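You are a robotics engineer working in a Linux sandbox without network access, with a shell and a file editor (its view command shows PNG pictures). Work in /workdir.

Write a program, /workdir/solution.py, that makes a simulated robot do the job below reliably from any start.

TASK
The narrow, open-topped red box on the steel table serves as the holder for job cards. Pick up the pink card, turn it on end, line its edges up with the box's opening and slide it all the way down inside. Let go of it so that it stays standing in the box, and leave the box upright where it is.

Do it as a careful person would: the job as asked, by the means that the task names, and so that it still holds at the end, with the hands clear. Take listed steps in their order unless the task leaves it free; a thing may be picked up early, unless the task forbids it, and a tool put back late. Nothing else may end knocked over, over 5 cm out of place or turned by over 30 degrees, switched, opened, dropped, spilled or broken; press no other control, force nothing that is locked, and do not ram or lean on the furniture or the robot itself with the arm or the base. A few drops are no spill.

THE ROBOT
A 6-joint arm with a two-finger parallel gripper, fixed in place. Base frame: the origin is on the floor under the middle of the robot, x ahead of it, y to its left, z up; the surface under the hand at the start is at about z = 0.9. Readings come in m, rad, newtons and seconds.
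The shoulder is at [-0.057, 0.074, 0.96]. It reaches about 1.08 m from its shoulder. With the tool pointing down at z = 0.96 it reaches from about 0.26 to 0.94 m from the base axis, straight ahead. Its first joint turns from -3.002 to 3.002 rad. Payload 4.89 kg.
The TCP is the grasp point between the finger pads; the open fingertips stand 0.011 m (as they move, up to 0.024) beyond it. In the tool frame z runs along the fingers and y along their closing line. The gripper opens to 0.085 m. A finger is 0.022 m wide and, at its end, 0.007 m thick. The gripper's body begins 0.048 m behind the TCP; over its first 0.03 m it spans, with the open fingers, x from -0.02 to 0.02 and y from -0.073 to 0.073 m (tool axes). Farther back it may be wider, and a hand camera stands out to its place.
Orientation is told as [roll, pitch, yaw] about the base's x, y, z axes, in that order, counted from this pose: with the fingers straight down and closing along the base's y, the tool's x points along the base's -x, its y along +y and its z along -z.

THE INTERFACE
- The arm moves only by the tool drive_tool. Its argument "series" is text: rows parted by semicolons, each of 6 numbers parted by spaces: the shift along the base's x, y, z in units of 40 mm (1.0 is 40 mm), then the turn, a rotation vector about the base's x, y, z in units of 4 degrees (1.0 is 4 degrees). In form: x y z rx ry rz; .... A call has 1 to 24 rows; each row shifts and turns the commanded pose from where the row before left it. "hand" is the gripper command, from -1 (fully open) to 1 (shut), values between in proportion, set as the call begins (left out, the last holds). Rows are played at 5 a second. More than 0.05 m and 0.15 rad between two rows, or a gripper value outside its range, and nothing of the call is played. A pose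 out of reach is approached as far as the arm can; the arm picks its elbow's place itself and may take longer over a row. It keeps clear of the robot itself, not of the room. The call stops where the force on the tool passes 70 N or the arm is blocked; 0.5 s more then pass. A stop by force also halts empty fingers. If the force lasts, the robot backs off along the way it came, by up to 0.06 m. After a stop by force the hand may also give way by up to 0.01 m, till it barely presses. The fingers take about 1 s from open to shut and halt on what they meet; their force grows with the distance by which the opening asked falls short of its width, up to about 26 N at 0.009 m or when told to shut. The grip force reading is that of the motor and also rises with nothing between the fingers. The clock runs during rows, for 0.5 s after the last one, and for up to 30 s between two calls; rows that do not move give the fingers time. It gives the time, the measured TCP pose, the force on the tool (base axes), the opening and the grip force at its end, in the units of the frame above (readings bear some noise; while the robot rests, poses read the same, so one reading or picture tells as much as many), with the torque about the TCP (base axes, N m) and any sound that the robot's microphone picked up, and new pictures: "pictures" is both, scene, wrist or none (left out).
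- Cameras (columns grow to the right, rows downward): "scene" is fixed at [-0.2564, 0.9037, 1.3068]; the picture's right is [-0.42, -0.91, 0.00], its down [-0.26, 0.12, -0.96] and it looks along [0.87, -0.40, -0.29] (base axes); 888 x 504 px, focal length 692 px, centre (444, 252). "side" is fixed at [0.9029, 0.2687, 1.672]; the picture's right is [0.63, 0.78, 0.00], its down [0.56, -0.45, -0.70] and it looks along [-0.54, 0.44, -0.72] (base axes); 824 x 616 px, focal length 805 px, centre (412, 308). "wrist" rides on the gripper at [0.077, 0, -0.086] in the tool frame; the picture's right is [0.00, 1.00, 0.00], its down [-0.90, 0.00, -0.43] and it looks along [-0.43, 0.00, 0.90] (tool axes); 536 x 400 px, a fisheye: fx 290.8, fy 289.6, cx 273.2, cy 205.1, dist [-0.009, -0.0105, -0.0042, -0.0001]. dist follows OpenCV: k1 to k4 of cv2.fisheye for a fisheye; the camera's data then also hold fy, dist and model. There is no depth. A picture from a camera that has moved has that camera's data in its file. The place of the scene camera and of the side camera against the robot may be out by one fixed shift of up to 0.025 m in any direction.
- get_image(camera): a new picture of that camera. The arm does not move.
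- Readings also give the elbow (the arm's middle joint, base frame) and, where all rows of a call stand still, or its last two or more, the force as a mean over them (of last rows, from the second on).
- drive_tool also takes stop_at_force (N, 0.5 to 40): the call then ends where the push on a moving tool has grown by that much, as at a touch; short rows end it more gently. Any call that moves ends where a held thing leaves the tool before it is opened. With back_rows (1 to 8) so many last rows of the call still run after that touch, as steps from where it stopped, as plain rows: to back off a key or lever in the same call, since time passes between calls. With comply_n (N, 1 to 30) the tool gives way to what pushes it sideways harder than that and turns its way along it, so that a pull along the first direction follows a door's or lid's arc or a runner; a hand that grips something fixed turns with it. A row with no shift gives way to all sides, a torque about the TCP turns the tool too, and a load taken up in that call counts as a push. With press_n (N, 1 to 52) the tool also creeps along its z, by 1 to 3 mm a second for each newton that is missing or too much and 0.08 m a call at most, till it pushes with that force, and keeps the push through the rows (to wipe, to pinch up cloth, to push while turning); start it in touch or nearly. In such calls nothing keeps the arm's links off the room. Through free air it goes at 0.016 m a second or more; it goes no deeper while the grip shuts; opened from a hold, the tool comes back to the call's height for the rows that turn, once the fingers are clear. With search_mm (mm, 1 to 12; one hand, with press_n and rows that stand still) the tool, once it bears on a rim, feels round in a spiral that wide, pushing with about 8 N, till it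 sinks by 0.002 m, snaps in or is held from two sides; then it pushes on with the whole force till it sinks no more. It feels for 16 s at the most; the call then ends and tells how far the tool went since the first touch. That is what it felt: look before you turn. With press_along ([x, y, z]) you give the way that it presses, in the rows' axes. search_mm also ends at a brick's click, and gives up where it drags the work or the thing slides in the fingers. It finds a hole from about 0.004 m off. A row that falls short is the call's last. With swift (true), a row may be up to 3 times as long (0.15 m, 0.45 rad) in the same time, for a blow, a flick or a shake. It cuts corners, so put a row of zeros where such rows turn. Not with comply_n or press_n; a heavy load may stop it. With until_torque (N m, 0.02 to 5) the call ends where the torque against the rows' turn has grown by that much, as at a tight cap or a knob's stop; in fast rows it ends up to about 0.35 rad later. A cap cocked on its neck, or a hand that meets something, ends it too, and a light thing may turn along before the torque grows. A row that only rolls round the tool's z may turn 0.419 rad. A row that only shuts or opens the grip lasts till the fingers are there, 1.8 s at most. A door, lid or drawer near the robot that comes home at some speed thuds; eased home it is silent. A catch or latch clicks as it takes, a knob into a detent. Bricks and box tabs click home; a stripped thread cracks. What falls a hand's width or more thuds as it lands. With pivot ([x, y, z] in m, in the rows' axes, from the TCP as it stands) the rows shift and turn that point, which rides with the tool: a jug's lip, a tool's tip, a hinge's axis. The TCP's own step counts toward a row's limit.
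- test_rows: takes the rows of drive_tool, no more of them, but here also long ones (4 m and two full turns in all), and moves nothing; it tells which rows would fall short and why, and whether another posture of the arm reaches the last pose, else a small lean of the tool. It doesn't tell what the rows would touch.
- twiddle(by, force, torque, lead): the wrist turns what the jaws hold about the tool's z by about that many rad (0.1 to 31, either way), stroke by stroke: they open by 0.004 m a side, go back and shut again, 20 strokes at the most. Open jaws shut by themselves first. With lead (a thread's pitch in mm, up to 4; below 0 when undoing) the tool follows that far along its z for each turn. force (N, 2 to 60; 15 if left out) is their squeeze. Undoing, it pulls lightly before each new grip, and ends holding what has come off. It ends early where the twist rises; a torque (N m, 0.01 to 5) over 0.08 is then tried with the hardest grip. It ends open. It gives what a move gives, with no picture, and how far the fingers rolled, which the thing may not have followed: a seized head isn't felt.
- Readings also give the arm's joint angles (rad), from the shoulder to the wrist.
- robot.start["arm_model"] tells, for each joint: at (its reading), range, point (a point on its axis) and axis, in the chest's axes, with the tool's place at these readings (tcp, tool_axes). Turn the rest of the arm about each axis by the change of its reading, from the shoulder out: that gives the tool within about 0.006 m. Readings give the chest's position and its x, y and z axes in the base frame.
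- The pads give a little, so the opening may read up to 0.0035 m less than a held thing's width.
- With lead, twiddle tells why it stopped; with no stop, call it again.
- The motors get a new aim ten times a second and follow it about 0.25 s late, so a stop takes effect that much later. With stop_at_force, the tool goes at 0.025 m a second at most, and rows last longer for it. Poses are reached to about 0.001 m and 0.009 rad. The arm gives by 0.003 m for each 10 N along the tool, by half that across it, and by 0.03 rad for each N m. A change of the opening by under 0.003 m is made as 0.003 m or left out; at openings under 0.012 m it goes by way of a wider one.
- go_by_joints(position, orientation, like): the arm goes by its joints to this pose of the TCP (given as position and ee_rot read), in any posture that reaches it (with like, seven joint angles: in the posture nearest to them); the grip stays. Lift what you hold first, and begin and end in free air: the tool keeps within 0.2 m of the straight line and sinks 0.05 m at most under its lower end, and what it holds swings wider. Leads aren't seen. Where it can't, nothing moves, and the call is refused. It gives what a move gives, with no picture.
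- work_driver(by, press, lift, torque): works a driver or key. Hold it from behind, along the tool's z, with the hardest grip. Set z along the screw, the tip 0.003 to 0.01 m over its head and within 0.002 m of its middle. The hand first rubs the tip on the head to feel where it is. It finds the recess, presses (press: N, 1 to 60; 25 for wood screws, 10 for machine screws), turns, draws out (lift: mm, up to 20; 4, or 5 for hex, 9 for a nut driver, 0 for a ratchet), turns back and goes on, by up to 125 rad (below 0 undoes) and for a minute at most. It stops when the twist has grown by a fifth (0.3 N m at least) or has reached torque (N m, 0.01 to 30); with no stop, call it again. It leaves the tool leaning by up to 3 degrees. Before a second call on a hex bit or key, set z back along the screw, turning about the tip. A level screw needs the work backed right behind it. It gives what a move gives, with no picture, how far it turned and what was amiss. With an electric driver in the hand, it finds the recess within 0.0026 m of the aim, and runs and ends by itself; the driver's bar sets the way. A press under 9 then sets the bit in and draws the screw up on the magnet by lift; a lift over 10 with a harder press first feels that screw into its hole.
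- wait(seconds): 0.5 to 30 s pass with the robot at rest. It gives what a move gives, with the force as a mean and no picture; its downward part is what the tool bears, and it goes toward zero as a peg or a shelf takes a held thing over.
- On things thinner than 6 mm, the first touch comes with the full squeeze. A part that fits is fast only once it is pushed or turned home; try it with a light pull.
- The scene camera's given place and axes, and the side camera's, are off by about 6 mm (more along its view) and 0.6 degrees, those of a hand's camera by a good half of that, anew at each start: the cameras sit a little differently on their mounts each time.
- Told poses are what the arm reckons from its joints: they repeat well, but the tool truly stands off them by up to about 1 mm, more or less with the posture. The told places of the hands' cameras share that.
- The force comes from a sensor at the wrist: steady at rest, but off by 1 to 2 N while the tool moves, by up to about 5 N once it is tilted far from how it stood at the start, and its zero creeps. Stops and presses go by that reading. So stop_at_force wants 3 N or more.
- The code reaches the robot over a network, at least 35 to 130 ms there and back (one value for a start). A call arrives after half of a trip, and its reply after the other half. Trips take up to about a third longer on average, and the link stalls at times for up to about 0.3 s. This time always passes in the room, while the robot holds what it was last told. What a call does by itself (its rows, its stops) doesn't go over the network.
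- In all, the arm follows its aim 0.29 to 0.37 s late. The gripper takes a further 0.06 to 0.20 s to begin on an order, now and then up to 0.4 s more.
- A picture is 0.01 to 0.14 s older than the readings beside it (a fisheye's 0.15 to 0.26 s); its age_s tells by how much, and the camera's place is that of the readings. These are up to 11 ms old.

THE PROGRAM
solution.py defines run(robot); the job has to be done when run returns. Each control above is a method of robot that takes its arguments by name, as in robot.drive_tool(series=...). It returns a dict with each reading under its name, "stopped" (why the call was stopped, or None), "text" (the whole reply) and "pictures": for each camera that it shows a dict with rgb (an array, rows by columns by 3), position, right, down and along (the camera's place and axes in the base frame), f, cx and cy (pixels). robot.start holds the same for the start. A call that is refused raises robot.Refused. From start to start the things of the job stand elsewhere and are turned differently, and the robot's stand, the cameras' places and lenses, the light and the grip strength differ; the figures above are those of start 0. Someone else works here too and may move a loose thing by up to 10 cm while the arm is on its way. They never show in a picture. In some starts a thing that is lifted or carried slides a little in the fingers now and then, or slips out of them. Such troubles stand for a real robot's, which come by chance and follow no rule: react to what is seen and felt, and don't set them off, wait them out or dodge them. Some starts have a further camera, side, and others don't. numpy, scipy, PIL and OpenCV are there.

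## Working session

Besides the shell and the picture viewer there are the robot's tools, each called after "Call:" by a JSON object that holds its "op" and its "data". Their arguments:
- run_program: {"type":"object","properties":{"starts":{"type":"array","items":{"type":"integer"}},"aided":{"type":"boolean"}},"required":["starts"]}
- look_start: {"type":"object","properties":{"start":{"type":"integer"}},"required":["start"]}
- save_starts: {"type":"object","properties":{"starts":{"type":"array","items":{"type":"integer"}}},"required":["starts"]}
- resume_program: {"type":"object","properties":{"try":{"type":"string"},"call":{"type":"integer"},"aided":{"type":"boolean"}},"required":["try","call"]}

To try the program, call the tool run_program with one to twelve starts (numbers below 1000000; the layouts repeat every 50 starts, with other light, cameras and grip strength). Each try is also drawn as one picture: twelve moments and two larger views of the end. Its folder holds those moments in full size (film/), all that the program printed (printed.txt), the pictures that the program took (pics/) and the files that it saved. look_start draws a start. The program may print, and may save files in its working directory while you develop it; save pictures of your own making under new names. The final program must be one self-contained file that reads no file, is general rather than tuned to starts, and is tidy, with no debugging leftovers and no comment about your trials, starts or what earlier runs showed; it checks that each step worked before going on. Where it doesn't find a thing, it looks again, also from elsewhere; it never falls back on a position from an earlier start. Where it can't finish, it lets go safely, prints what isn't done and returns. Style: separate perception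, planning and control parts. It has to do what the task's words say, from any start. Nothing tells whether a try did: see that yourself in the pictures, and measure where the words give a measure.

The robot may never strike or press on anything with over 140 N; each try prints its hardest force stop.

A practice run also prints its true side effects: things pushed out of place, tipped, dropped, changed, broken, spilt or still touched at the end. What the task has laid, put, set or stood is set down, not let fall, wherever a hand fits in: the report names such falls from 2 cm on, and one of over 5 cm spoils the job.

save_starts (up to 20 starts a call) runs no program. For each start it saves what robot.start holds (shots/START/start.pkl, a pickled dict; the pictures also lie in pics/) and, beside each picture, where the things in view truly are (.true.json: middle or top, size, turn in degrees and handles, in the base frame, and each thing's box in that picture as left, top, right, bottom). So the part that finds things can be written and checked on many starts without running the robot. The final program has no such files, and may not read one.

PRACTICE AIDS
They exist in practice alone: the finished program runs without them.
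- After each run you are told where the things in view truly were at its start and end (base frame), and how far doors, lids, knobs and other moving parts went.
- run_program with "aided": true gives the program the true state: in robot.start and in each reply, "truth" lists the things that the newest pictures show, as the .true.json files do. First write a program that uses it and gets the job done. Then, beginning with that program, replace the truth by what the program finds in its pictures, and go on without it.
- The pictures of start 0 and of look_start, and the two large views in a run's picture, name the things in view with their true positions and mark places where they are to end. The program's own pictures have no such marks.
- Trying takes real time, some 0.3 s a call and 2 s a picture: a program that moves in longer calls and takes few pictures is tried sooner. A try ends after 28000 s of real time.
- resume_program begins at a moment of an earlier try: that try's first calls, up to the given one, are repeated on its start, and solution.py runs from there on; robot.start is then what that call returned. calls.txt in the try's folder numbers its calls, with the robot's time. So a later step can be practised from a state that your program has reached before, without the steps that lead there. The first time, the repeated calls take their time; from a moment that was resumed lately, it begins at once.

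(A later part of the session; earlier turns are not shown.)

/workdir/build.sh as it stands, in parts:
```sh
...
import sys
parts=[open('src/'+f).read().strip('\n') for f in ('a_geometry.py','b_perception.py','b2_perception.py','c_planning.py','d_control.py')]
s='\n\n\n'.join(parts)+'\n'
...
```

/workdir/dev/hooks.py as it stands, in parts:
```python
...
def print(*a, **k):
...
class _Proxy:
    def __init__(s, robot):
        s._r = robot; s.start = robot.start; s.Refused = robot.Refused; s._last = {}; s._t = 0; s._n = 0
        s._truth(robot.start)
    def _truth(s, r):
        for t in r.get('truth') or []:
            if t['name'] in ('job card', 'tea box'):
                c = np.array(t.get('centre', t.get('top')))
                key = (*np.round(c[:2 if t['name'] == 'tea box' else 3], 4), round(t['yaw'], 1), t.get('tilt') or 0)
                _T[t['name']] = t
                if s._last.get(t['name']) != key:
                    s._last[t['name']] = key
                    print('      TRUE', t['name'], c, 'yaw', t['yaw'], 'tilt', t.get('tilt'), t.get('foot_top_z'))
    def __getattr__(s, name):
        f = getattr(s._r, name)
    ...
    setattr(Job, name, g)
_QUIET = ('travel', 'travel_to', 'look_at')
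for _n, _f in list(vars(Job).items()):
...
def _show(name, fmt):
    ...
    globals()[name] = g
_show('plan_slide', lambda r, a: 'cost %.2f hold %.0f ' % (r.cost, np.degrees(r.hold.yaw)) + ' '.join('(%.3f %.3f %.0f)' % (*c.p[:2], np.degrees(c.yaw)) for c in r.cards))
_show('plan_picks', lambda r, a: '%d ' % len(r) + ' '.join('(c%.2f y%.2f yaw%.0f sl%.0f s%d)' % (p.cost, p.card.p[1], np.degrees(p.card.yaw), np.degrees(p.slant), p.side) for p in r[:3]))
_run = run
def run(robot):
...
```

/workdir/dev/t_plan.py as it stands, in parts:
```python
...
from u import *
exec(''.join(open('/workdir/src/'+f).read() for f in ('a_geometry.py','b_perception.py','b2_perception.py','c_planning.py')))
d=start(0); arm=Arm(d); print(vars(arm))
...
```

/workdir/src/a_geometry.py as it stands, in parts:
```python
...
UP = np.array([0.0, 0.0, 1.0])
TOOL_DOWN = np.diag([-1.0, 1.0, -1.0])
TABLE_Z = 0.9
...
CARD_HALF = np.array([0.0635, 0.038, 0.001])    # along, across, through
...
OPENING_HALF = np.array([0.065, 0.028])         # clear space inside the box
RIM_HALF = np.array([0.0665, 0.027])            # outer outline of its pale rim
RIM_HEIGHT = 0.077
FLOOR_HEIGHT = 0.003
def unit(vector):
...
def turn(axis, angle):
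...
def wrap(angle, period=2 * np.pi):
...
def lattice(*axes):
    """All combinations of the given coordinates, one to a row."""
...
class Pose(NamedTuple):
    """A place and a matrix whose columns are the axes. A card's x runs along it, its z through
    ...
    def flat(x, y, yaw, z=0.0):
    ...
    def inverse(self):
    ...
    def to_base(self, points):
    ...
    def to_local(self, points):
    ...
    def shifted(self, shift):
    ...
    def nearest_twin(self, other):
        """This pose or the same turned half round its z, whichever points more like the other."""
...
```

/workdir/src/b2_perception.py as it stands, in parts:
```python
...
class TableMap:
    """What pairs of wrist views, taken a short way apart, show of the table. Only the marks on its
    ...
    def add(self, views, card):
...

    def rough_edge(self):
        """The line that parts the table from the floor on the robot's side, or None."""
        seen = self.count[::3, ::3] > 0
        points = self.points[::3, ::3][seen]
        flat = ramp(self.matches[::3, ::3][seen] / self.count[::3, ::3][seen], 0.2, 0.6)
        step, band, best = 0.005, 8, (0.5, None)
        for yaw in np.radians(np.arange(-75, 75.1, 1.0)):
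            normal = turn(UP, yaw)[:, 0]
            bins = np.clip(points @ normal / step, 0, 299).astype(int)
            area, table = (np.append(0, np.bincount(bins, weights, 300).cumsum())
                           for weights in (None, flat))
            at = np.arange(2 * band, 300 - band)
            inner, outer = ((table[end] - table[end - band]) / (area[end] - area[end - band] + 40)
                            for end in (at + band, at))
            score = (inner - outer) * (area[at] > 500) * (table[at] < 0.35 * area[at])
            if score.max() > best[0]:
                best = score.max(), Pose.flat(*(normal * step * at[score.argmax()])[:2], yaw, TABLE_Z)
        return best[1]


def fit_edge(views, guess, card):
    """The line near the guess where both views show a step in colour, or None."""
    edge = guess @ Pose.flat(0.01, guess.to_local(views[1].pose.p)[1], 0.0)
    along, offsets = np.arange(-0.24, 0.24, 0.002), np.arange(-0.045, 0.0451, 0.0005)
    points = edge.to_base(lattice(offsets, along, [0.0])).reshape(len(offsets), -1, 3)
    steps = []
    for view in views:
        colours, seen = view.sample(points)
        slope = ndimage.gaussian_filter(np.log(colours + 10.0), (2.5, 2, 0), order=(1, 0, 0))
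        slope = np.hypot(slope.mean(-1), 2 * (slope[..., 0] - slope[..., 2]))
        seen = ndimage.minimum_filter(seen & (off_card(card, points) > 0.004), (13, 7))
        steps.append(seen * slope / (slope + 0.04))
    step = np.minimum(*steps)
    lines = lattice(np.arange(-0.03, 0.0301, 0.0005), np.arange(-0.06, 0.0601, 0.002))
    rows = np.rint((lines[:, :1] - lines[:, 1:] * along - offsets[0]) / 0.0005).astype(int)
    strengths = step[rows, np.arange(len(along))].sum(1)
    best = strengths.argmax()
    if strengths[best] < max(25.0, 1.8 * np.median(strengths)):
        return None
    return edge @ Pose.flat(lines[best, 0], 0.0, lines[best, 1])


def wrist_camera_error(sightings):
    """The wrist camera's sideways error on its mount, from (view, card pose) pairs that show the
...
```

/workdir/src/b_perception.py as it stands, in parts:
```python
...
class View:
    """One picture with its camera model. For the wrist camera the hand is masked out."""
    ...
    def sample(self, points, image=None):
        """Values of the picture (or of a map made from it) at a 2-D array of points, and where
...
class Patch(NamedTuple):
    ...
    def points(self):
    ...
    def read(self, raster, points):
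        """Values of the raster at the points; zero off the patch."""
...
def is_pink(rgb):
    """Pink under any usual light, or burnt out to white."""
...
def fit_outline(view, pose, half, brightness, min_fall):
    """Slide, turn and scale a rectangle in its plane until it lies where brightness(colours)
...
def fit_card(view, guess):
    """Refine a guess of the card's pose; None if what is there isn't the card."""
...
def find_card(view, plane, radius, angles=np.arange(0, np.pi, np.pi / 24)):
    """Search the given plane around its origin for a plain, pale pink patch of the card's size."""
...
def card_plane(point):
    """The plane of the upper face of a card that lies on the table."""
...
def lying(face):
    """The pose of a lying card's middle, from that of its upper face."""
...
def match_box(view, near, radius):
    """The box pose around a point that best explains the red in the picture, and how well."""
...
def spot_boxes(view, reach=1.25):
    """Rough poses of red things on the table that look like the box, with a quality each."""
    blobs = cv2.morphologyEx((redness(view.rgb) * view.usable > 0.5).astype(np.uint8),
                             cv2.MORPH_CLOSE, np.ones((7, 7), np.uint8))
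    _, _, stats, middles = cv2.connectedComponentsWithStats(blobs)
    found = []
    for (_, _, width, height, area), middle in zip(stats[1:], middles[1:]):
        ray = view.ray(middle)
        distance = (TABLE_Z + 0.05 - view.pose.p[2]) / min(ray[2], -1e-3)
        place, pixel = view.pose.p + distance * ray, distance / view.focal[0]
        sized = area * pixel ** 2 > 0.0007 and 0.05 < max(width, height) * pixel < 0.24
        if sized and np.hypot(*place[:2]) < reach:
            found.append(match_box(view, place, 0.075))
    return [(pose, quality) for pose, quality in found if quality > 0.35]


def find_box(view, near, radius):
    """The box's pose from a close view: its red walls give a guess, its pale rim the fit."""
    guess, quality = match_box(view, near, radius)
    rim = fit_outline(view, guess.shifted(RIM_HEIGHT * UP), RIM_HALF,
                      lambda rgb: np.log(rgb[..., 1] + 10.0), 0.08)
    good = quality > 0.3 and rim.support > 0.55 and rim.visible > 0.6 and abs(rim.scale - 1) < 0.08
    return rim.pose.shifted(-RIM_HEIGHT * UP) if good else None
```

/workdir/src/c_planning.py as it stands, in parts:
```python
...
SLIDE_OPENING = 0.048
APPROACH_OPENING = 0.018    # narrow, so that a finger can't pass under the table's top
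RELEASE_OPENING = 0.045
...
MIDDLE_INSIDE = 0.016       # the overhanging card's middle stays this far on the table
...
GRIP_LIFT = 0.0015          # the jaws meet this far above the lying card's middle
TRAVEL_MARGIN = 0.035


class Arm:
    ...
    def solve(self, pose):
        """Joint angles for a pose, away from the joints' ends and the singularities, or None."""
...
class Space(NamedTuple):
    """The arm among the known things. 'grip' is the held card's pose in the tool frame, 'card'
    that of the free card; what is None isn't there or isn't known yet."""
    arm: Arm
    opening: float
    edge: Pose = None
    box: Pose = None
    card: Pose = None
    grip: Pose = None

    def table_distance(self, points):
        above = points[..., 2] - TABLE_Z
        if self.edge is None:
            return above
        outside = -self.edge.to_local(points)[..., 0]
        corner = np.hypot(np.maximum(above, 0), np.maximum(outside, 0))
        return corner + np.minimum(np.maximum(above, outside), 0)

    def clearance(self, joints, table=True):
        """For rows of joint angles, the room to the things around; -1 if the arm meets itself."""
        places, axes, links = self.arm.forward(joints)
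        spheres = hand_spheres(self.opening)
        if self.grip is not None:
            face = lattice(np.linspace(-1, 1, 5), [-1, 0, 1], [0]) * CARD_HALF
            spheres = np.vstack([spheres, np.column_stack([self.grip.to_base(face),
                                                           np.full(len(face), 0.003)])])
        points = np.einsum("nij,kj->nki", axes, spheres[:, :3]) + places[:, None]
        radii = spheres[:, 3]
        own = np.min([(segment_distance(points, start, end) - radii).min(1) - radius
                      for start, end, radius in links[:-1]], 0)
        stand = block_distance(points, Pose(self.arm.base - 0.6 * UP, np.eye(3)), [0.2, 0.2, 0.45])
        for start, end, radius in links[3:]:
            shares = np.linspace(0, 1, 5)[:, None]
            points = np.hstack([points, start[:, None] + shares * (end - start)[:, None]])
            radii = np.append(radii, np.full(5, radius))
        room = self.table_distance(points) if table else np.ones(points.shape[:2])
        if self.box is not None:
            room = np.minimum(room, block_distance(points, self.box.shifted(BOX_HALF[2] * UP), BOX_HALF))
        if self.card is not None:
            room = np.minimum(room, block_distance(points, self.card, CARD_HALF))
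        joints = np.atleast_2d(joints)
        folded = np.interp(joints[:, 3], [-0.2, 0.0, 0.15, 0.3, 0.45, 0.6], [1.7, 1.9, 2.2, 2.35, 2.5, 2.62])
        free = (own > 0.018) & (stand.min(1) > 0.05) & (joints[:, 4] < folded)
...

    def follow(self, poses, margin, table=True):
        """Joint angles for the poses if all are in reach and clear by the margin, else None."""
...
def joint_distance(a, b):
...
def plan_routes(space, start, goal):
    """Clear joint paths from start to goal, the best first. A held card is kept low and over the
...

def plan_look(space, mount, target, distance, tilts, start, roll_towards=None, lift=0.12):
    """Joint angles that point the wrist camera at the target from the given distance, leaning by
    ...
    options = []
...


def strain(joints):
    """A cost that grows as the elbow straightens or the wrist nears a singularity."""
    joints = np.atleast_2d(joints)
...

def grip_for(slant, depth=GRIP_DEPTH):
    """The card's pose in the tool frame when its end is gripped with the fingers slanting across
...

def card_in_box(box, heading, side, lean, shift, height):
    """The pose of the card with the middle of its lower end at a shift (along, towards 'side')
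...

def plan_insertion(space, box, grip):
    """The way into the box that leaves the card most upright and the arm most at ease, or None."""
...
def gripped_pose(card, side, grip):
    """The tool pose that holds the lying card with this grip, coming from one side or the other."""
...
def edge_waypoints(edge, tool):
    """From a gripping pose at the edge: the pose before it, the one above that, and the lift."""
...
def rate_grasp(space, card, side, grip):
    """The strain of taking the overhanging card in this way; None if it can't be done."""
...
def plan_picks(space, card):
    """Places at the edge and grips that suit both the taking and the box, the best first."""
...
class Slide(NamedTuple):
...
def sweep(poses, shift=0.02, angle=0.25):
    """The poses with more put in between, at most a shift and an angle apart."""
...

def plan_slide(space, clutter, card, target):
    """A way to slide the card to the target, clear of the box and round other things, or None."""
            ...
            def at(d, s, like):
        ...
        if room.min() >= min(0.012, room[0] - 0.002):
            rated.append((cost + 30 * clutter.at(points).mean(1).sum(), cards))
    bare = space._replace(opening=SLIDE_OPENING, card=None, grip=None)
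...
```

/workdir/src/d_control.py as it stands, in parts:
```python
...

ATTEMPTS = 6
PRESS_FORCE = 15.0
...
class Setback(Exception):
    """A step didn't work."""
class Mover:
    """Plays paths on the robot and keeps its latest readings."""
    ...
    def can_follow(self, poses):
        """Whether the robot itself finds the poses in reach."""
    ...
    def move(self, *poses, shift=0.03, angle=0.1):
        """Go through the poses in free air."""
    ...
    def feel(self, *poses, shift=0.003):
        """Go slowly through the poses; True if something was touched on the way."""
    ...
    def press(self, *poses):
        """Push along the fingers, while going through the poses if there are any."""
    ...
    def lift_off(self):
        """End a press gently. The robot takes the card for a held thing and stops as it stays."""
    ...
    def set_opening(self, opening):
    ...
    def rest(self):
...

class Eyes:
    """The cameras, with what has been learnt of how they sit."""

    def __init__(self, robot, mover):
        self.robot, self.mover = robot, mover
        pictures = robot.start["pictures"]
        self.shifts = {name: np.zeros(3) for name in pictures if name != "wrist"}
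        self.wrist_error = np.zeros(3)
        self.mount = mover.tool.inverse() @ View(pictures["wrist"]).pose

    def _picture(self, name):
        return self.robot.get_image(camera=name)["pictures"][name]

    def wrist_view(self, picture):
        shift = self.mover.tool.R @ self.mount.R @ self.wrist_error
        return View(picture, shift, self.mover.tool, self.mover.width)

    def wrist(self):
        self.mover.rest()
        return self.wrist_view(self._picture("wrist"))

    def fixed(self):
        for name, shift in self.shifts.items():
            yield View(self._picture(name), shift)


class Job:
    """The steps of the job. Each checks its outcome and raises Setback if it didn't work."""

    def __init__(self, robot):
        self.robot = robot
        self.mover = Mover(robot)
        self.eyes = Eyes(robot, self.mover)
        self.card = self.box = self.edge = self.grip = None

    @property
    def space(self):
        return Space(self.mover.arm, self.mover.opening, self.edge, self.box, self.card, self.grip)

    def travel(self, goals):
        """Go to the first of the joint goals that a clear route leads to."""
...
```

View /tmp/a.png

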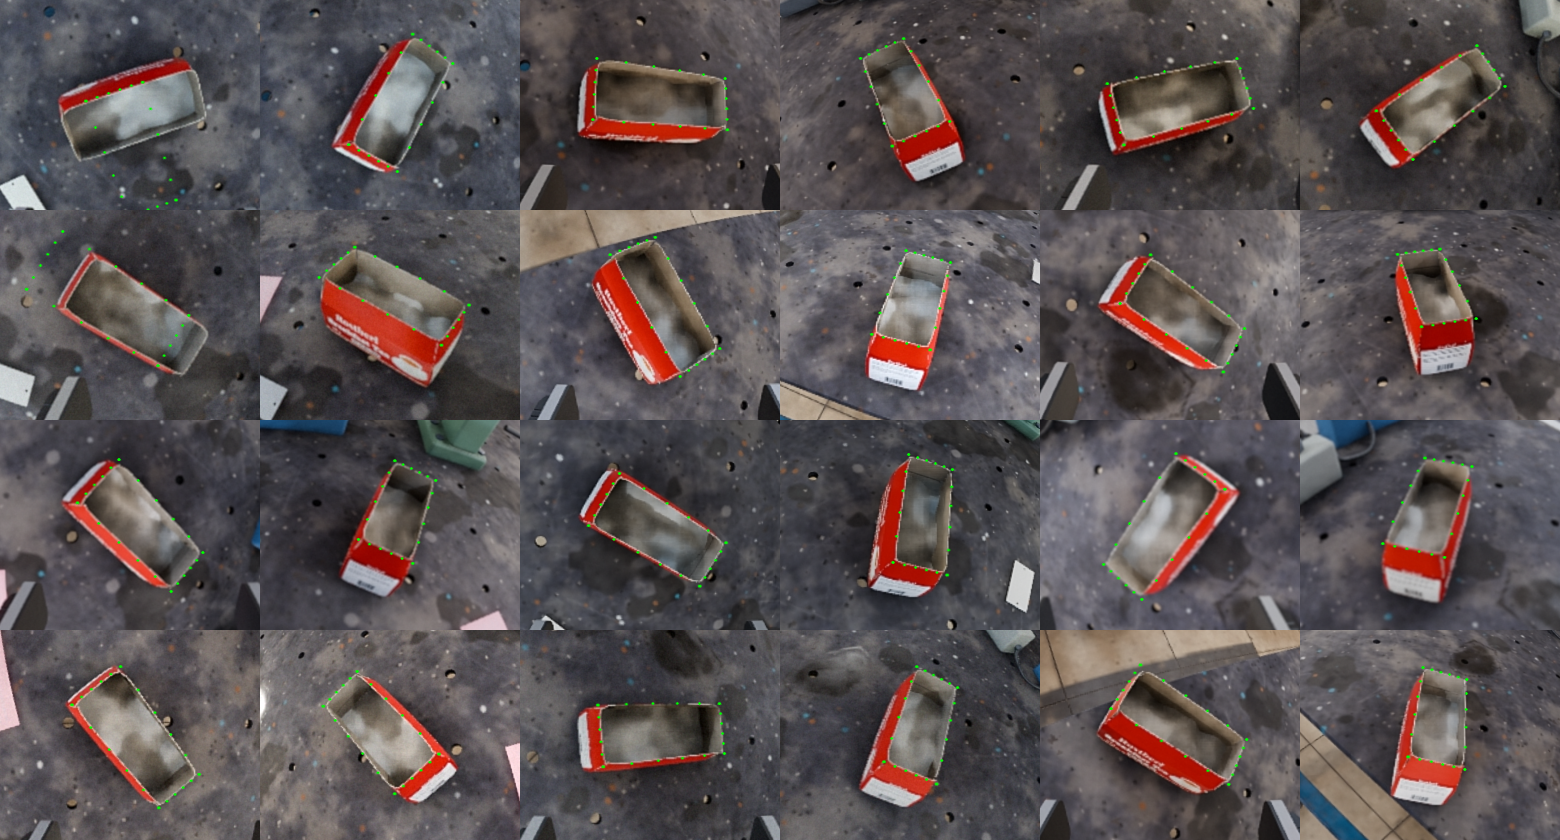

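```bash
cd /workdir; python3 - <<'E'
def sub(p,old,new,count=1):
    s=open(p).read(); assert old in s,(p,old[:60]); open(p,'w').write(s.replace(old,new,count))
def between(p,a,b,new):
    s=open(p).read(); i=s.index(a); j=s.index(b,i) if b else len(s); open(p,'w').write(s[:i]+new+s[j:])
A,B,B2,C,D=['/workdir/src/'+f for f in ('a_geometry.py','b_perception.py','b2_perception.py','c_planning.py','d_control.py')]
sub(A,"RIM_HALF = np.array([0.0665, 0.027])  ","RIM_HALF = np.array([0.066, 0.0268])  ")
sub(A,"RIM_HEIGHT = 0.077","RIM_HEIGHT = 0.079")
s=open(C).read(); i=s.index('def card_in_box'); j=s.index('def plan_insertion'); cib=s[i:j]; open(C,'w').write(s[:i]+s[j:])
open(A,'a').write('\n'+cib.rstrip()+'\n')
sub(B,"if quality > 0.35]","if quality > 0.55]")
between(B,'def find_box',None,'''def find_box(view, near, radius, support=0.8):
    """The box's pose from a close view: its red walls give a guess, its pale rim the fit."""
    guess, quality = match_box(view, near, radius)
    rim = fit_outline(view, guess.shifted(RIM_HEIGHT * UP), RIM_HALF,
                      lambda rgb: np.log(rgb[..., 1] + 10.0), 0.08)
    good = quality > 0.3 and rim.support > support and rim.visible > 0.6 and abs(rim.scale - 1) < 0.08
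    return rim.pose.shifted(-RIM_HEIGHT * UP) if good else None


def find_standing_card(view, box):
    """The pose of a card that stands on the box's floor and leans on a long wall, or None."""
    pink = is_pink(cv2.GaussianBlur(view.rgb, (0, 0), 1.0)).astype(np.float32)
    spots = lattice(np.arange(-0.072, -0.025, 0.004), np.arange(-0.048, 0.0481, 0.004), [0.0])
    outside = (np.abs(spots) - CARD_HALF)[:, :2].max(1)
    cards = [card_in_box(box, skew, side, np.arctan2(OPENING_HALF[1] - aside - 0.002, RIM_HEIGHT),
                         (shift, aside), FLOOR_HEIGHT)
             for skew, side, shift, aside in lattice([-0.15, 0.0, 0.15], [1, -1],
                                                     np.arange(-0.028, 0.029, 0.004),
                                                     np.arange(-0.027, 0.026, 0.004))]
    values, seen = view.sample(np.array([card.to_base(spots) for card in cards]), pink)
    scores = (values * seen)[:, outside < -0.001].mean(1) - values[:, outside > 0.003].mean(1)
    return cards[scores.argmax()] if scores.max() > 0.6 else None
''')
sub(B2,'''    def rough_edge(self):''','''    def clutter_at(self, points):
        return self.patch.read(self.clutter, points)

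    def rough_edge(self):''')
sub(B2,"max(25.0, 1.8 * np.median(strengths))","max(35.0, 2.0 * np.median(strengths))")
# planning
sub(C,'''    edge: Pose = None
    box: Pose = None
    card: Pose = None
    grip: Pose = None
''','''    edge: Pose = None
    box: Pose = None
    card: Pose = None
    grip: Pose = None

    def depth(self, points):
        """How far in over the table the points lie; without an edge, from the robot's front."""
        return (self.edge or Pose.flat(0.15, 0.0, 0.0)).to_local(points)[..., 0]

    def free_depth(self):
        """The table is taken as free of tall things only a little farther in than the job's own."""
        return max([0.5] + [self.depth(thing.p) + 0.11 for thing in (self.box, self.card) if thing])
''')
sub(C,'''        outside = -self.edge.to_local(points)[..., 0]
''','''        outside = -self.depth(points)
''')
sub(C,'''        room = self.table_distance(points) if table else np.ones(points.shape[:2])
''','''        room = self.table_distance(points) if table else np.ones(points.shape[:2])
        room[:, len(spheres):] -= LOW_THINGS
        room = np.minimum(room, self.free_depth() + TRAVEL_MARGIN - self.depth(points))
''')
sub(C,"TRAVEL_MARGIN = 0.035\n","TRAVEL_MARGIN = 0.035\nLOW_THINGS = 0.03           # the arm's links keep this much more above the table\n")
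between(C,'def plan_look','def strain','''def plan_look(space, mount, sight_lines, target, distance, start, facing=None, lift=0.0):
    """Joint angles that aim the wrist camera at the target along one of the sight lines, the first
    preferred. The target shows an angle 'lift' above the picture's middle; the picture's top may
    be asked to face a direction."""
    options = []
    for rank, line in enumerate(sight_lines):
        down = Rotation.align_vectors([line], [-UP])[0].as_matrix()
        for roll in np.arange(0, 2 * np.pi, np.pi / 12):
            axes = down @ turn(UP, roll) @ turn([1, 0, 0], np.pi - lift)
            joints = space.arm.solve(Pose(target - distance * line, axes) @ mount.inverse())
            if joints is not None:
                askew = 0.0 if facing is None else 1.0 + axes[:, 1] @ facing
                options.append((joint_distance(joints, start) + 3 * rank / len(sight_lines)
                                + 8 * askew + strain(joints), joints))
    options = np.array([joints for _, joints in sorted(options, key=lambda entry: entry[0])])
    return options[space.clearance(options) >= TRAVEL_MARGIN] if len(options) else []


def sight_lines(*tilts):
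    """Directions that lean from straight down by each of the tilts, all the way round."""
    return [turn(UP, azimuth) @ [np.sin(tilt), 0.0, -np.cos(tilt)] for tilt in tilts
            for azimuth in (np.arange(0, 2 * np.pi, np.pi / 6) if tilt else [0.0])]


''')
sub(C,"def plan_slide(space, clutter, card, target):","def plan_slide(space, table, card, target):")
sub(C,'''            rated.append((cost + 30 * clutter.at(points).mean(1).sum(), cards))''','''            clutter = table.clutter_at(points) * (space.depth(points) > 0.03)
            rated.append((cost + 10 * clutter.mean(1).sum(), cards))''')
between(D,'class Eyes',None,'''class Eyes:
    """The cameras, with what has been learnt of how they sit."""

    def __init__(self, robot, mover):
        self.robot, self.mover = robot, mover
        pictures = robot.start["pictures"]
        self.shifts = {name: np.zeros(3) for name in pictures if name != "wrist"}
        self.wrist_error = np.zeros(3)
        self.mount = mover.tool.inverse() @ View(pictures["wrist"]).pose

    def _picture(self, name):
        return self.robot.get_image(camera=name)["pictures"][name]

    def wrist(self):
        self.mover.rest()
        shift = self.mover.tool.R @ self.mount.R @ self.wrist_error
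        return View(self._picture("wrist"), shift, self.mover.tool, self.mover.width)

    def fixed(self):
        return [View(self._picture(name), shift) for name, shift in self.shifts.items()]


class Job:
    """The steps of the job. Each checks its outcome and raises Setback if it didn't work."""

    def __init__(self, robot):
        self.mover = Mover(robot)
        self.eyes = Eyes(robot, self.mover)
        self.card = self.box = self.edge = self.table = None
        self.grip = None        # the held card in the tool frame
        self.pick = None        # where and how it is, or was, taken
        self.way_out = []       # poses that lead from a tight place to free air

    @property
    def space(self):
        return Space(self.mover.arm, self.mover.opening, self.edge, self.box, self.card, self.grip)

    # ---- getting about ----

    def travel(self, goals):
        """Go to the first of the joint goals that a clear route leads to."""
        for goal in goals[:8]:
            for route in itertools.islice(plan_routes(self.space, self.mover.joints, goal), 3):
                poses = [self.mover.arm.pose(joints) for joints in route]
                if self.mover.can_follow(poses):
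                    speed = 1.0 if self.grip is None else 0.7
                    return self.mover.move(*poses, shift=0.04 * speed, angle=0.13 * speed)
        raise Setback("no clear route was found")

    def travel_to(self, pose):
        goal = self.mover.arm.solve(pose)
        self.travel([] if goal is None else [goal])

    def look(self, target, distance, lines, start=None, **options):
        start = self.mover.joints if start is None else start
        self.travel(plan_look(self.space, self.eyes.mount, lines, target, distance, start, **options))
        return self.eyes.wrist()

    def look_down(self, place, facing=None):
        return self.look(np.array([*place[:2], TABLE_Z]), 0.28, sight_lines(0.0, 0.25), facing=facing)

    def second_view(self, first, shift):
        """Step aside for a second view, and enter the pair in the table's map."""
        for step in (shift, shift * [1, -1, 1], 0.6 * shift):
            pose = self.mover.tool.shifted(step)
            if self.space.follow([pose], 0.02) is not None and self.mover.can_follow([pose]):
                self.mover.move(pose)
                views = [first, self.eyes.wrist()]
                self.table.add(views, self.card)
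                return views
        raise Setback("there is no room for a second view")

    def leave(self):
        way_out, self.way_out = self.way_out, []
        if way_out:
            self.mover.move(*way_out, shift=0.012)

    # ---- finding things ----

    def spot_things(self):
        """Rough places of the card and the box, looking from elsewhere while one is missing."""
        card = None
        for bearing in (None, 0.7, 0.0, 1.2, -0.6):
            if bearing is None:
                views = [self.eyes.wrist()]
            else:
                place = turn(UP, bearing) @ [0.62, 0.0, 0.0] + TABLE_Z * UP
                views = [self.look(place, 0.45, sight_lines(0.3, 0.5), lift=0.15)]
            views += self.eyes.fixed()[::-1]
            boxes = [box for view in views for box in spot_boxes(view)]
            if boxes and self.box is None:
                self.box = max(boxes, key=lambda box: box[1])[0]
            cards = (find_card(view, card_plane([0.5, 0.25]), 0.85) for view in views)
            card = card or next(filter(None, cards), None)
            if card and self.box:
                self.card = lying(card.pose)
                return
        raise Setback(f"the {'box' if card else 'card'} wasn't found")

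    def measure_card(self, view, radius=0.16):
        found = find_card(view, card_plane(self.card.p), radius)
        if not found:
            raise Setback("the card isn't where it was")
        self.card = lying(found.pose)
        return found.pose

    def survey(self):
        """Measure the card from two sides, which also sets the wrist camera right, then map the
        table from there to its edge."""
        outward, sideways = np.array([-1.0, 0.0, 0.0]), np.array([0.0, 1.0, 0.0])
        self.table = TableMap(self.card.p)
        view = self.look_down(self.card.p + 0.03 * outward + 0.03 * sideways, -outward)
        self.measure_card(view)
        _, view = self.second_view(view, 0.045 * outward - 0.06 * sideways)
        sightings = [(view, self.measure_card(view))]
        view = self.look_down(self.card.p - 0.07 * outward - 0.03 * sideways, outward)
        sightings.append((view, self.measure_card(view)))
        error = wrist_camera_error(sightings)
        if np.linalg.norm(error) > 0.015:
            raise Setback("the card was moved")
        self.eyes.wrist_error += error
        view = self.eyes.wrist()
        self.measure_card(view)
        for zigzag in (1, -1) * 4:
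            _, view = self.second_view(view, 0.07 * outward + 0.055 * zigzag * sideways)
            edge = self.table.rough_edge()
            if edge and edge.to_local(view.pose.p)[0] < 0.13:
                self.edge = edge
                return
        raise Setback("the table's edge wasn't found")

    def measure_edge(self, near):
        along = self.edge.to_local(near)[1]
        for aside in (0.03, 0.12, -0.08):
            view = self.look_down(self.edge.to_base([0.11, along + aside, 0.0]), -self.edge.R[:, 0])
            edge = fit_edge(self.second_view(view, self.edge.R @ [-0.055, -0.05, 0.0]), self.edge, self.card)
            if edge:
                self.edge = edge
                return
        self.edge = None
        raise Setback("the table's edge couldn't be measured")

    def measure_box(self, start=None):
        lines = sight_lines(0.6, 0.8)
        for _ in range(3):
            view = self.look(self.box.p + 0.05 * UP, 0.31, lines, start, lift=0.33)
            box = find_box(view, self.box.p, 0.135)
            if box:
                self.box = box
                return
            tried = unit(self.box.p - view.pose.p)
            lines = [line for line in lines if line @ tried < 0.85]
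        self.box = None
        raise Setback("the box isn't where it was")

    # ---- sliding the card over the edge ----

    def choose_slide(self):
        options = []
        for pick in plan_picks(self.space, self.card)[:30]:
            if options and pick.cost > options[0][0].cost + 1.0 or len(options) == 8:
                break
            slide = plan_slide(self.space, self.table, self.card, pick.card)
            if slide:
                options.append((pick, slide))
        if not options:
            raise Setback("no way to the table's edge was found")
        self.pick, slide = min(options, key=lambda option: option[0].cost + option[1].cost)
        return slide

    def follow_card(self, expected, tolerance):
        found = fit_card(self.eyes.wrist(), expected.shifted(CARD_HALF[2] * UP))
        if not found or np.linalg.norm(found.pose.p - expected.p) > tolerance:
            raise Setback("the card isn't under the fingers")
        self.card = lying(found.pose)

    def slide(self, plan):
        mover = self.mover
        mover.set_opening(SLIDE_OPENING)
        self.travel_to((plan.cards[0] @ plan.hold).shifted(0.07 * UP))
        self.follow_card(plan.cards[0], 0.012)
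        tool = self.card @ plan.hold
        self.way_out = [tool.shifted(0.07 * UP)]
        mover.move(tool.shifted(0.03 * UP))
        if not mover.feel(tool.shifted(-0.008 * UP)) or mover.tool.p[2] > tool.p[2] + 0.007:
            raise Setback("the card doesn't lie flat on the table")
        self.way_out = []
        try:
            mover.press()
            self.follow_card(self.card, 0.008)
            for goal in plan.cards[1:]:
                if np.linalg.norm(goal.p - self.card.p) + 0.1 * abs(wrap(goal.yaw - self.card.yaw)) > 0.005:
                    hold = self.card.inverse() @ mover.tool
                    mover.press(*[pose @ hold for pose in sweep([self.card, goal])])
                    self.follow_card(mover.tool @ hold.inverse(), 0.012)
        finally:
            mover.lift_off()

    def bring_to_edge(self):
        self.choose_slide()
        self.measure_edge(self.pick.card.p)
        for _ in range(3):
            self.slide(self.choose_slide())
            self.measure_card(self.look_down(self.card.p + 0.04 * self.edge.R[:, 0], -self.edge.R[:, 0]), 0.03)
            self.card = self.card.nearest_twin(self.edge)
            if (self.edge.to_local(self.card.p)[0] < MIDDLE_INSIDE + 0.005 and rate_grasp(
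                    self.space, self.card, self.pick.side, grip_for(self.pick.slant)) is not None):
                self.pick = self.pick._replace(card=self.card)
                return
        raise Setback("the card didn't come to lie over the edge")

    # ---- taking it and standing it in the box ----

    def take(self):
        mover, grip = self.mover, grip_for(self.pick.slant)
        tool = gripped_pose(self.card, self.pick.side, grip)
        before, above, lifted = edge_waypoints(self.edge, tool)
        mover.set_opening(APPROACH_OPENING)
        self.travel_to(above)
        mover.move(before, shift=0.015)
        self.way_out = [before, above]
        if mover.feel(tool):
            raise Setback("the fingers met something at the table's edge")
        mover.set_opening(0.0)
        if not 0.0007 < mover.width < 0.006:
            raise Setback("the fingers didn't close on the card")
        self.card, self.grip, self.way_out = None, grip, []
        mover.move(lifted, shift=0.012)
        self.eyes.wrist()

    def insert(self):
        mover = self.mover
        plan = plan_insertion(self.space, self.box, self.grip)
        self.measure_box(plan.joints[0])
        plan = plan_insertion(self.space, self.box, self.grip)
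        if plan is None:
            raise Setback("the box is out of reach with this grip")
        self.travel_to(plan.poses[0])
        self.eyes.wrist()
        self.eyes.fixed()
        touched = mover.feel(*plan.poses[1:], plan.poses[-1].shifted(-0.012 * UP), shift=0.004)
        short = mover.tool.p[2] - plan.poses[-1].p[2]
        if not touched or short > 0.03:
            mover.move(mover.tool.shifted((plan.poses[0].p[2] - mover.tool.p[2]) * UP), shift=0.012)
            raise Setback("the card didn't reach the box's floor")
        mover.set_opening(RELEASE_OPENING)
        self.grip, self.way_out = None, [pose.shifted(short * UP) for pose in plan.retreat]
        self.leave()
        return plan.card

    def card_stands(self, expected):
        """Look from beside the box whether the card stands in it."""
        self.card = expected
        across = self.box.R[:, 1] * np.sign(self.box.R[:, 1] @ (expected.p - self.box.p))
        lines = sorted(sight_lines(0.5, 0.7), key=lambda line: -(unit(line * [1, 1, 0]) @ across))
        view = self.look(self.box.p + 0.08 * UP, 0.32, lines, lift=0.2)
        box = find_box(view, self.box.p, 0.03, support=0.5)
        return box is not None and find_standing_card(view, box) is not None

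    def attempt(self):
        self.spot_things()
        if self.edge is None:
            self.survey()
        else:
            self.measure_card(self.look_down(self.card.p + 0.04 * self.edge.R[:, 0], -self.edge.R[:, 0]))
        self.measure_box()
        self.bring_to_edge()
        self.take()
        if not self.card_stands(self.insert()):
            raise Setback("the card isn't seen standing in the box")

    def recover(self):
        if self.grip is not None and self.mover.width > 0.0007:
            raise Setback("the card is still held")
        self.grip = self.card = None
        self.mover.set_opening(APPROACH_OPENING if self.way_out else SLIDE_OPENING)
        self.leave()


def run(robot):
    job = Job(robot)
    for _ in range(ATTEMPTS):
        try:
            job.attempt()
            print("The card stands in the box.")
            return
        except Setback as setback:
            print(f"Setback: {setback}.")
            if "standing" in str(setback): return
            job.recover()
''')
sub(D,"ATTEMPTS = 6","ATTEMPTS = 3")
p='/workdir/dev/hooks.py'
sub(p,"_QUIET = ('travel', 'travel_to', 'look_at')","_QUIET = ('travel', 'travel_to', 'look', 'look_down', 'second_view', 'leave', 'measure_card')")
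sub(p,"_show('plan_slide'","0 and _show('plan_slide'")
sub(p,"_run = run","""_cs = Job.choose_slide
def _cs2(self):
    r = _cs(self); p = self.pick
    print('    pick c%.2f y%.2f yaw%.0f sl%.0f s%d' % (p.cost, p.card.p[1], np.degrees(p.card.yaw), np.degrees(p.slant), p.side), 'slide cost %.2f hold %.0f ' % (r.cost, np.degrees(r.hold.yaw)) + ' '.join('(%.3f %.3f %.0f)' % (*c.p[:2], np.degrees(c.yaw)) for c in r.cards))
    return r
Job.choose_slide = _cs2
_run = run""")
sub(p,"_show('plan_picks'","0 and _show('plan_picks'")
sub(p,"""t.get('tilt'), t.get('foot_top_z'))
    def __get""","""t.get('tilt'), t.get('foot_top_z'), s._inhand(r, t, c))
    def _inhand(s, r, t, c):
        j = _JOB[0]
        if j is None or j.grip is None or t['name'] != 'job card' or 'position' not in r: return ''
        P = Pose(np.array(r['position']), Rotation.from_euler('xyz', r['ee_rot']).as_matrix() @ TOOL_DOWN) @ j.grip
        return 'INHAND %s ext %.3f' % (np.round(1000 * P.to_local(c), 1), 2 * np.abs(P.R[2]) @ CARD_HALF)
    def __get""")
sub(p,"s._n = 0\n","s._n = 0; s._state = {k: robot.start[k] for k in ('position', 'ee_rot', 'gripper_width', 'joint angles', 'time_s')}\n")
E
./build.sh dev
```

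```text
(no output)
```

Call:
{"op": "run_program", "data": {"starts": [51,52,55,60], "aided": true}}

```text
start 51: the program ran to its end; ended at 189 s after 128 calls; force stops 0; side effects: none; picture: runs/016_start51/film.png
truly, at the start (base frame, m): job card middle [0.299, 0.314, 0.901], turned -72.0 degrees; tea box top [0.53, 0.412, 0.903], turned 86.0 degrees; tea box middle [0.53, 0.412, 0.939], turned 86.0 degrees; type plate middle [0.6, 0.237, 0.902], turned 0.0 degrees
truly, at the end (base frame, m): job card middle [0.508, 0.427, 0.965], turned 176.0 degrees; tea box top [0.53, 0.412, 0.903], turned 86.0 degrees; tea box middle [0.53, 0.412, 0.939], turned 86.0 degrees; type plate middle [0.6, 0.237, 0.902], turned 0.0 degrees
Setback: the card isn't under the fingers.
The card stands in the box.
END tilt 103 [0.903, 1.027]

start 52: the program ran to its end; ended at 237 s after 150 calls; force stops 0; side effects: none; picture: runs/016_start52/film.png
truly, at the start (base frame, m): job card middle [0.417, 0.57, 0.901], turned -99.0 degrees; tea box top [0.541, 0.905, 0.903], turned 20.0 degrees; type plate middle [0.53, 0.48, 0.902], turned 0.0 degrees; steel setting plate middle [0.448, 0.077, 0.909], turned -4.0 degrees; vernier caliper middle [0.534, 0.058, 0.92], turned 29.0 degrees; caliper slide middle [0.432, 0.011, 0.923], slid to 0.0 (shut 0.0, open 0.14)
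truly, at the end (base frame, m): job card middle [0.348, 0.912, 0.901], turned -73.0 degrees; tea box top [0.541, 0.905, 0.903], turned 20.0 degrees; tea box middle [0.541, 0.905, 0.939], turned 20.0 degrees; type plate middle [0.53, 0.48, 0.902], turned 0.0 degrees
truly, parts that move: caliper slide slides from 0 (shut) to 140 (open) mm: 0 at the start, 0 to 0 on the way, 0 at the end
Setback: a move was stopped (stopped in row 21: the held thing left the tool; the commanded pose is now the measured one).
Setback: a move was stopped (stopped in row 20: the held thing left the tool; the commanded pose is now the measured one).
Setback: no way to the table's edge was found.
END tilt 0 [0.9, 0.902]

start 55: the program ran to its end; ended at 215 s after 137 calls; force stops 0; side effects: none; picture: runs/016_start55/film.png
truly, at the start (base frame, m): job card middle [0.493, 0.241, 0.901], turned 144.0 degrees; tea box top [0.342, 0.514, 0.903], turned 8.0 degrees; type plate middle [0.6, 0.346, 0.902], turned 0.0 degrees; tea box middle [0.342, 0.514, 0.939], turned 8.0 degrees
truly, at the end (base frame, m): job card middle [0.354, 0.539, 0.965], turned 98.0 degrees; tea box top [0.342, 0.514, 0.903], turned 8.0 degrees; tea box middle [0.342, 0.514, 0.939], turned 8.0 degrees; type plate middle [0.6, 0.346, 0.902], turned 0.0 degrees
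truly, parts that move: caliper slide slides from 0 (shut) to 140 (open) mm: 0 at the start, 0 to 0 on the way, 0 at the end
Setback: sliding was stopped (stopped in row 14: the held thing left the tool; the commanded pose is now the measured one).
Setback: the card isn't seen standing in the box.
END tilt 104 [0.903, 1.027]

start 60: the program ran to its end; ended at 149 s after 100 calls; force stops 0; side effects: none; picture: runs/016_start60/film.png
truly, at the start (base frame, m): job card middle [0.598, -0.216, 0.901], turned 118.0 degrees; tea box top [0.786, 0.29, 0.903], turned 119.0 degrees; type plate middle [0.849, -0.17, 0.902], turned 0.0 degrees
truly, at the end (base frame, m): job card middle [0.766, 0.277, 0.965], turned -151.0 degrees; tea box top [0.786, 0.29, 0.903], turned 119.0 degrees; tea box middle [0.786, 0.29, 0.939], turned 119.0 degrees
truly, parts that move: caliper slide slides from 0 (shut) to 140 (open) mm: 0 at the start, 0 to 0 on the way, 0 at the end; fixture test button slides from 0 (shut) to 5 (open) mm: -0 at the start, -0 to -0 on the way, -0 at the end; fixture power switch turns from 0 (shut) to 90 (open) degrees: 0 at the start, 0 to 0 on the way, 0 at the end
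Setback: the card isn't seen standing in the box.
END tilt 102 [0.903, 1.028]
```

```bash
cd /workdir; f(){ sed 's/; the commanded.*//; s/| werr.*//' $1 | cut -c1-190; }; echo 52; f runs/016_start52/dev.txt | grep -n -A22 ">> take" | grep -v picture| head -52; f runs/016_start52/dev.txt | tail -8; echo 51; f runs/016_start51/dev.txt | grep -B14 -m1 "Setback"; echo 55;  f runs/016_start55/dev.txt | grep -B12 -m1 "Setback"
```

```text
52
78:>> take
79-    #67 t87.2 rows6 {'hand': 0.58} [0.3275, 0.4834, 1.0696] F [0.1, -0.8, 0.3] w 0.0184 0.0  
80-    #69 t91.6 rows17  [0.1568, 0.5132, 0.9725] F [1.8, 1.2, -1.6] w 0.0184 0.0  
81-    #70 t93.6 rows6  [0.1569, 0.5141, 0.9025] F [1.9, 1.8, -1.7] w 0.0184 0.0  
82-    #71 t97.9 rows18 {'stop_at_force': 4.0} [0.2007, 0.4841, 0.9025] F [1.4, 2.1, -1.9] w 0.0184 0.0  
83-    #72 t100.5 rows6 {'hand': 1.0} [0.2007, 0.4841, 0.9025] F [1.5, 2.1, -2.0] w 0.0024 30.1  
84-      TRUE job card [0.251 0.479 0.902] yaw -178.0 tilt 0 [0.9, 0.904] 
85-    #73 t102.8 rows8  [0.2001, 0.4853, 0.9776] F [1.4, 1.9, -2.2] w 0.0024 30.0  
86-      TRUE job card [0.251 0.481 0.978] yaw -177.0 tilt 0 [0.976, 0.979] INHAND [-0.4 -0.9 -0.2] ext 0.003
88-<< take cpu 0.2 | card - | box err -1.4 1.8 mm 0.0 deg | edge 0.2620 2.97  
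89->> insert
90->>> measure_box
91-    #77 t109.7 rows24  [0.3228, 0.6748, 1.1876] F [0.3, 0.9, -0.5] w 0.0 26.8 stopped in row 21: the held thing left the tool
92-      TRUE job card [0.333 0.645 0.901] yaw -142.0 tilt 0 [0.9, 0.902] INHAND [105.8 202.6 119.1] ext 0.127
93-<<< measure_box cpu 0.7 | card - | box err -1.4 1.8 mm 0.0 deg | edge 0.2620 2.97  
94-<< insert cpu 0.7 | card - | box err -1.4 1.8 mm 0.0 deg | edge 0.2620 2.97  
95-< attempt cpu 8.6 | card - | box err -1.4 1.8 mm 0.0 deg | edge 0.2620 2.97  
96-Setback: a move was stopped (stopped in row 21: the held thing left the tool
97-> recover
98-    #78 t112.5 rows6 {'hand': -0.13} [0.3228, 0.6749, 1.1877] F [0.1, 1.1, -0.9] w 0.0476 0.0  
99-< recover cpu 0.0 | card - | box err -1.4 1.8 mm 0.0 deg | edge 0.2620 2.97  
100-> attempt
--
159:>> take
160-    #124 t171.7 rows6 {'hand': 0.58} [0.325, 0.5198, 1.0699] F [0.1, -0.3, 0.3] w 0.0176 0.1  
161-    #126 t176.4 rows18  [0.1554, 0.5515, 0.9723] F [2.3, 1.9, -2.3] w 0.0176 0.1  
162-    #127 t178.4 rows6  [0.156, 0.5512, 0.9027] F [2.2, 2.5, -2.1] w 0.0176 0.0  
163-    #128 t182.8 rows18 {'stop_at_force': 4.0} [0.1983, 0.5219, 0.9025] F [2.0, 2.1, -2.1] w 0.0176 0.0  
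164-    #129 t185.1 rows6 {'hand': 1.0} [0.1988, 0.5214, 0.9025] F [1.7, 2.1, -2.4] w 0.0024 29.8  
165-      TRUE job card [0.249 0.517 0.903] yaw -178.0 tilt 0 [0.901, 0.904] 
166-    #130 t187.5 rows8  [0.198, 0.5219, 0.9777] F [1.9, 2.3, -2.8] w 0.0024 30.3  
167-      TRUE job card [0.249 0.518 0.978] yaw -178.0 tilt 0 [0.976, 0.979] INHAND [-0.3 -1.5 -0.3] ext 0.003
168-      TRUE job card [0.249 0.518 0.977] yaw -178.0 tilt 0 [0.976, 0.979] INHAND [-0.3 -1.4  0.6] ext 0.003
170-<< take cpu 0.3 | card - | box err -1.6 1.8 mm -0.1 deg | edge 0.2625 2.97  
171->> insert
172->>> measure_box
173-    #134 t195.1 rows24  [0.2358, 0.754, 1.4204] F [0.1, 1.0, -1.8] w 0.0024 30.1  
174-      TRUE job card [0.267 0.798 1.423] yaw -121.0 tilt 56 [1.382, 1.464] INHAND [ 0.9  6.8 -0.3] ext 0.095
175-    #135 t199.8 rows24  [0.3534, 0.8412, 1.2437] F [-0.2, 1.0, -0.9] w 0.0 28.7 stopped in row 20: the held thing left the tool
176-      TRUE job card [0.348 0.912 0.901] yaw -73.0 tilt 0 [0.9, 0.902] INHAND [253.4 130.4 103.2] ext 0.131
177-<<< measure_box cpu 0.7 | card - | box err -1.6 1.8 mm -0.1 deg | edge 0.2625 2.97  
178-<< insert cpu 0.7 | card - | box err -1.6 1.8 mm -0.1 deg | edge 0.2625 2.97  
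179-< attempt cpu 9.8 | card - | box err -1.6 1.8 mm -0.1 deg | edge 0.2625 2.97  
180-Setback: a move was stopped (stopped in row 20: the held thing left the tool
181-> recover
>>> choose_slide
<<< choose_slide cpu 13.3 | card err -0.5 -1.0 mm 0.5 deg | box err -1.6 2.1 mm -0.2 deg | edge 0.2625 2.97 depth 0.1317 
<< bring_to_edge cpu 13.3 | card err -0.5 -1.0 mm 0.5 deg | box err -1.6 2.1 mm -0.2 deg | edge 0.2625 2.97 depth 0.1317 
< attempt cpu 18.4 | card err -0.5 -1.0 mm 0.5 deg | box err -1.6 2.1 mm -0.2 deg | edge 0.2625 2.97 depth 0.1317 
Setback: no way to the table's edge was found.
> recover
    #150 t236.7 rows6 {'hand': -0.13} [0.5418, 0.7818, 1.1389] F [-1.1, 0.3, -0.6] w 0.0476 0.1  
< recover cpu 0.0 | card - | box err -1.6 2.1 mm -0.2 deg | edge 0.2625 2.97  
51
    #48 picture wrist
<<<< follow_card cpu 0.0 | card err 0.0 1.2 mm 0.1 deg | box err 0.4 -0.5 mm 0.2 deg | edge 0.2585 2.62 depth 0.1570 
    #49 t73.2 rows24 {'press_n': 15.0} [0.4121, 0.4836, 0.9229] F [-2.5, -0.9, 15.3] w 0.0493 3.1  
      TRUE job card [0.398 0.471 0.901] yaw -129.0 tilt 0 [0.9, 0.902] 
    #50 t77.0 rows15 {'press_n': 15.0} [0.4178, 0.4797, 0.9226] F [-0.4, 0.6, 15.3] w 0.0496 3.6  
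      TRUE job card [0.401 0.475 0.901] yaw -153.0 tilt 0 [0.9, 0.902] 
>>>> follow_card
    #52 picture wrist
<<<< follow_card cpu 0.0 | card err -6.0 -18.8 mm 81.1 deg | box err 0.4 -0.5 mm 0.2 deg | edge 0.2585 2.62 depth 0.1570 
    #53 t79.6 rows6  [0.4172, 0.4785, 0.9302] F [0.3, -0.2, -0.2] w 0.0476 0.1 stopped in row 6: the held thing left the tool
    #54 t81.0 rows3  [0.4169, 0.4786, 0.9803] F [0.0, 0.0, -0.1] w 0.0476 0.0  
<<< slide cpu 0.2 | card err -6.0 -18.8 mm 81.1 deg | box err 0.4 -0.5 mm 0.2 deg | edge 0.2585 2.62 depth 0.1570 
<< bring_to_edge cpu 8.7 | card err -6.0 -18.8 mm 81.1 deg | box err 0.4 -0.5 mm 0.2 deg | edge 0.2585 2.62 depth 0.1570 
< attempt cpu 12.0 | card err -6.0 -18.8 mm 81.1 deg | box err 0.4 -0.5 mm 0.2 deg | edge 0.2585 2.62 depth 0.1570 
Setback: the card isn't under the fingers.
55
      TRUE job card [0.312 0.229 0.901] yaw 145.0 tilt 0 [0.9, 0.902] 
>>>> follow_card
      TRUE job card [0.311 0.229 0.901] yaw 145.0 tilt 0 [0.9, 0.902] 
    #62 picture wrist
<<<< follow_card cpu 0.0 | card err -1.7 3.5 mm -0.2 deg | box err -0.9 2.8 mm 0.2 deg | edge 0.2579 2.77 depth 0.0623 
    #63 t83.5 rows19 {'press_n': 15.0} [0.3232, 0.3088, 0.9233] F [-0.8, 0.7, 3.3] w 0.0477 0.7 stopped in row 14: the held thing left the tool
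      TRUE job card [0.305 0.311 0.901] yaw 171.0 tilt 0 [0.9, 0.902] 
    #64 t85.4 rows6  [0.3237, 0.3087, 0.938] F [0.1, -0.2, 0.2] w 0.0472 0.1  
    #65 t86.7 rows3  [0.3237, 0.3085, 0.9879] F [0.0, -0.5, -0.2] w 0.0472 0.0  
<<< slide cpu 0.2 | card err 4.3 -78.5 mm -26.2 deg | box err -0.9 2.8 mm 0.2 deg | edge 0.2579 2.77 depth 0.0623 
<< bring_to_edge cpu 16.4 | card err 4.3 -78.5 mm -26.2 deg | box err -0.9 2.8 mm 0.2 deg | edge 0.2579 2.77 depth 0.0623 
< attempt cpu 19.6 | card err 4.3 -78.5 mm -26.2 deg | box err -0.9 2.8 mm 0.2 deg | edge 0.2579 2.77 depth 0.0623 
Setback: sliding was stopped (stopped in row 14: the held thing left the tool
```

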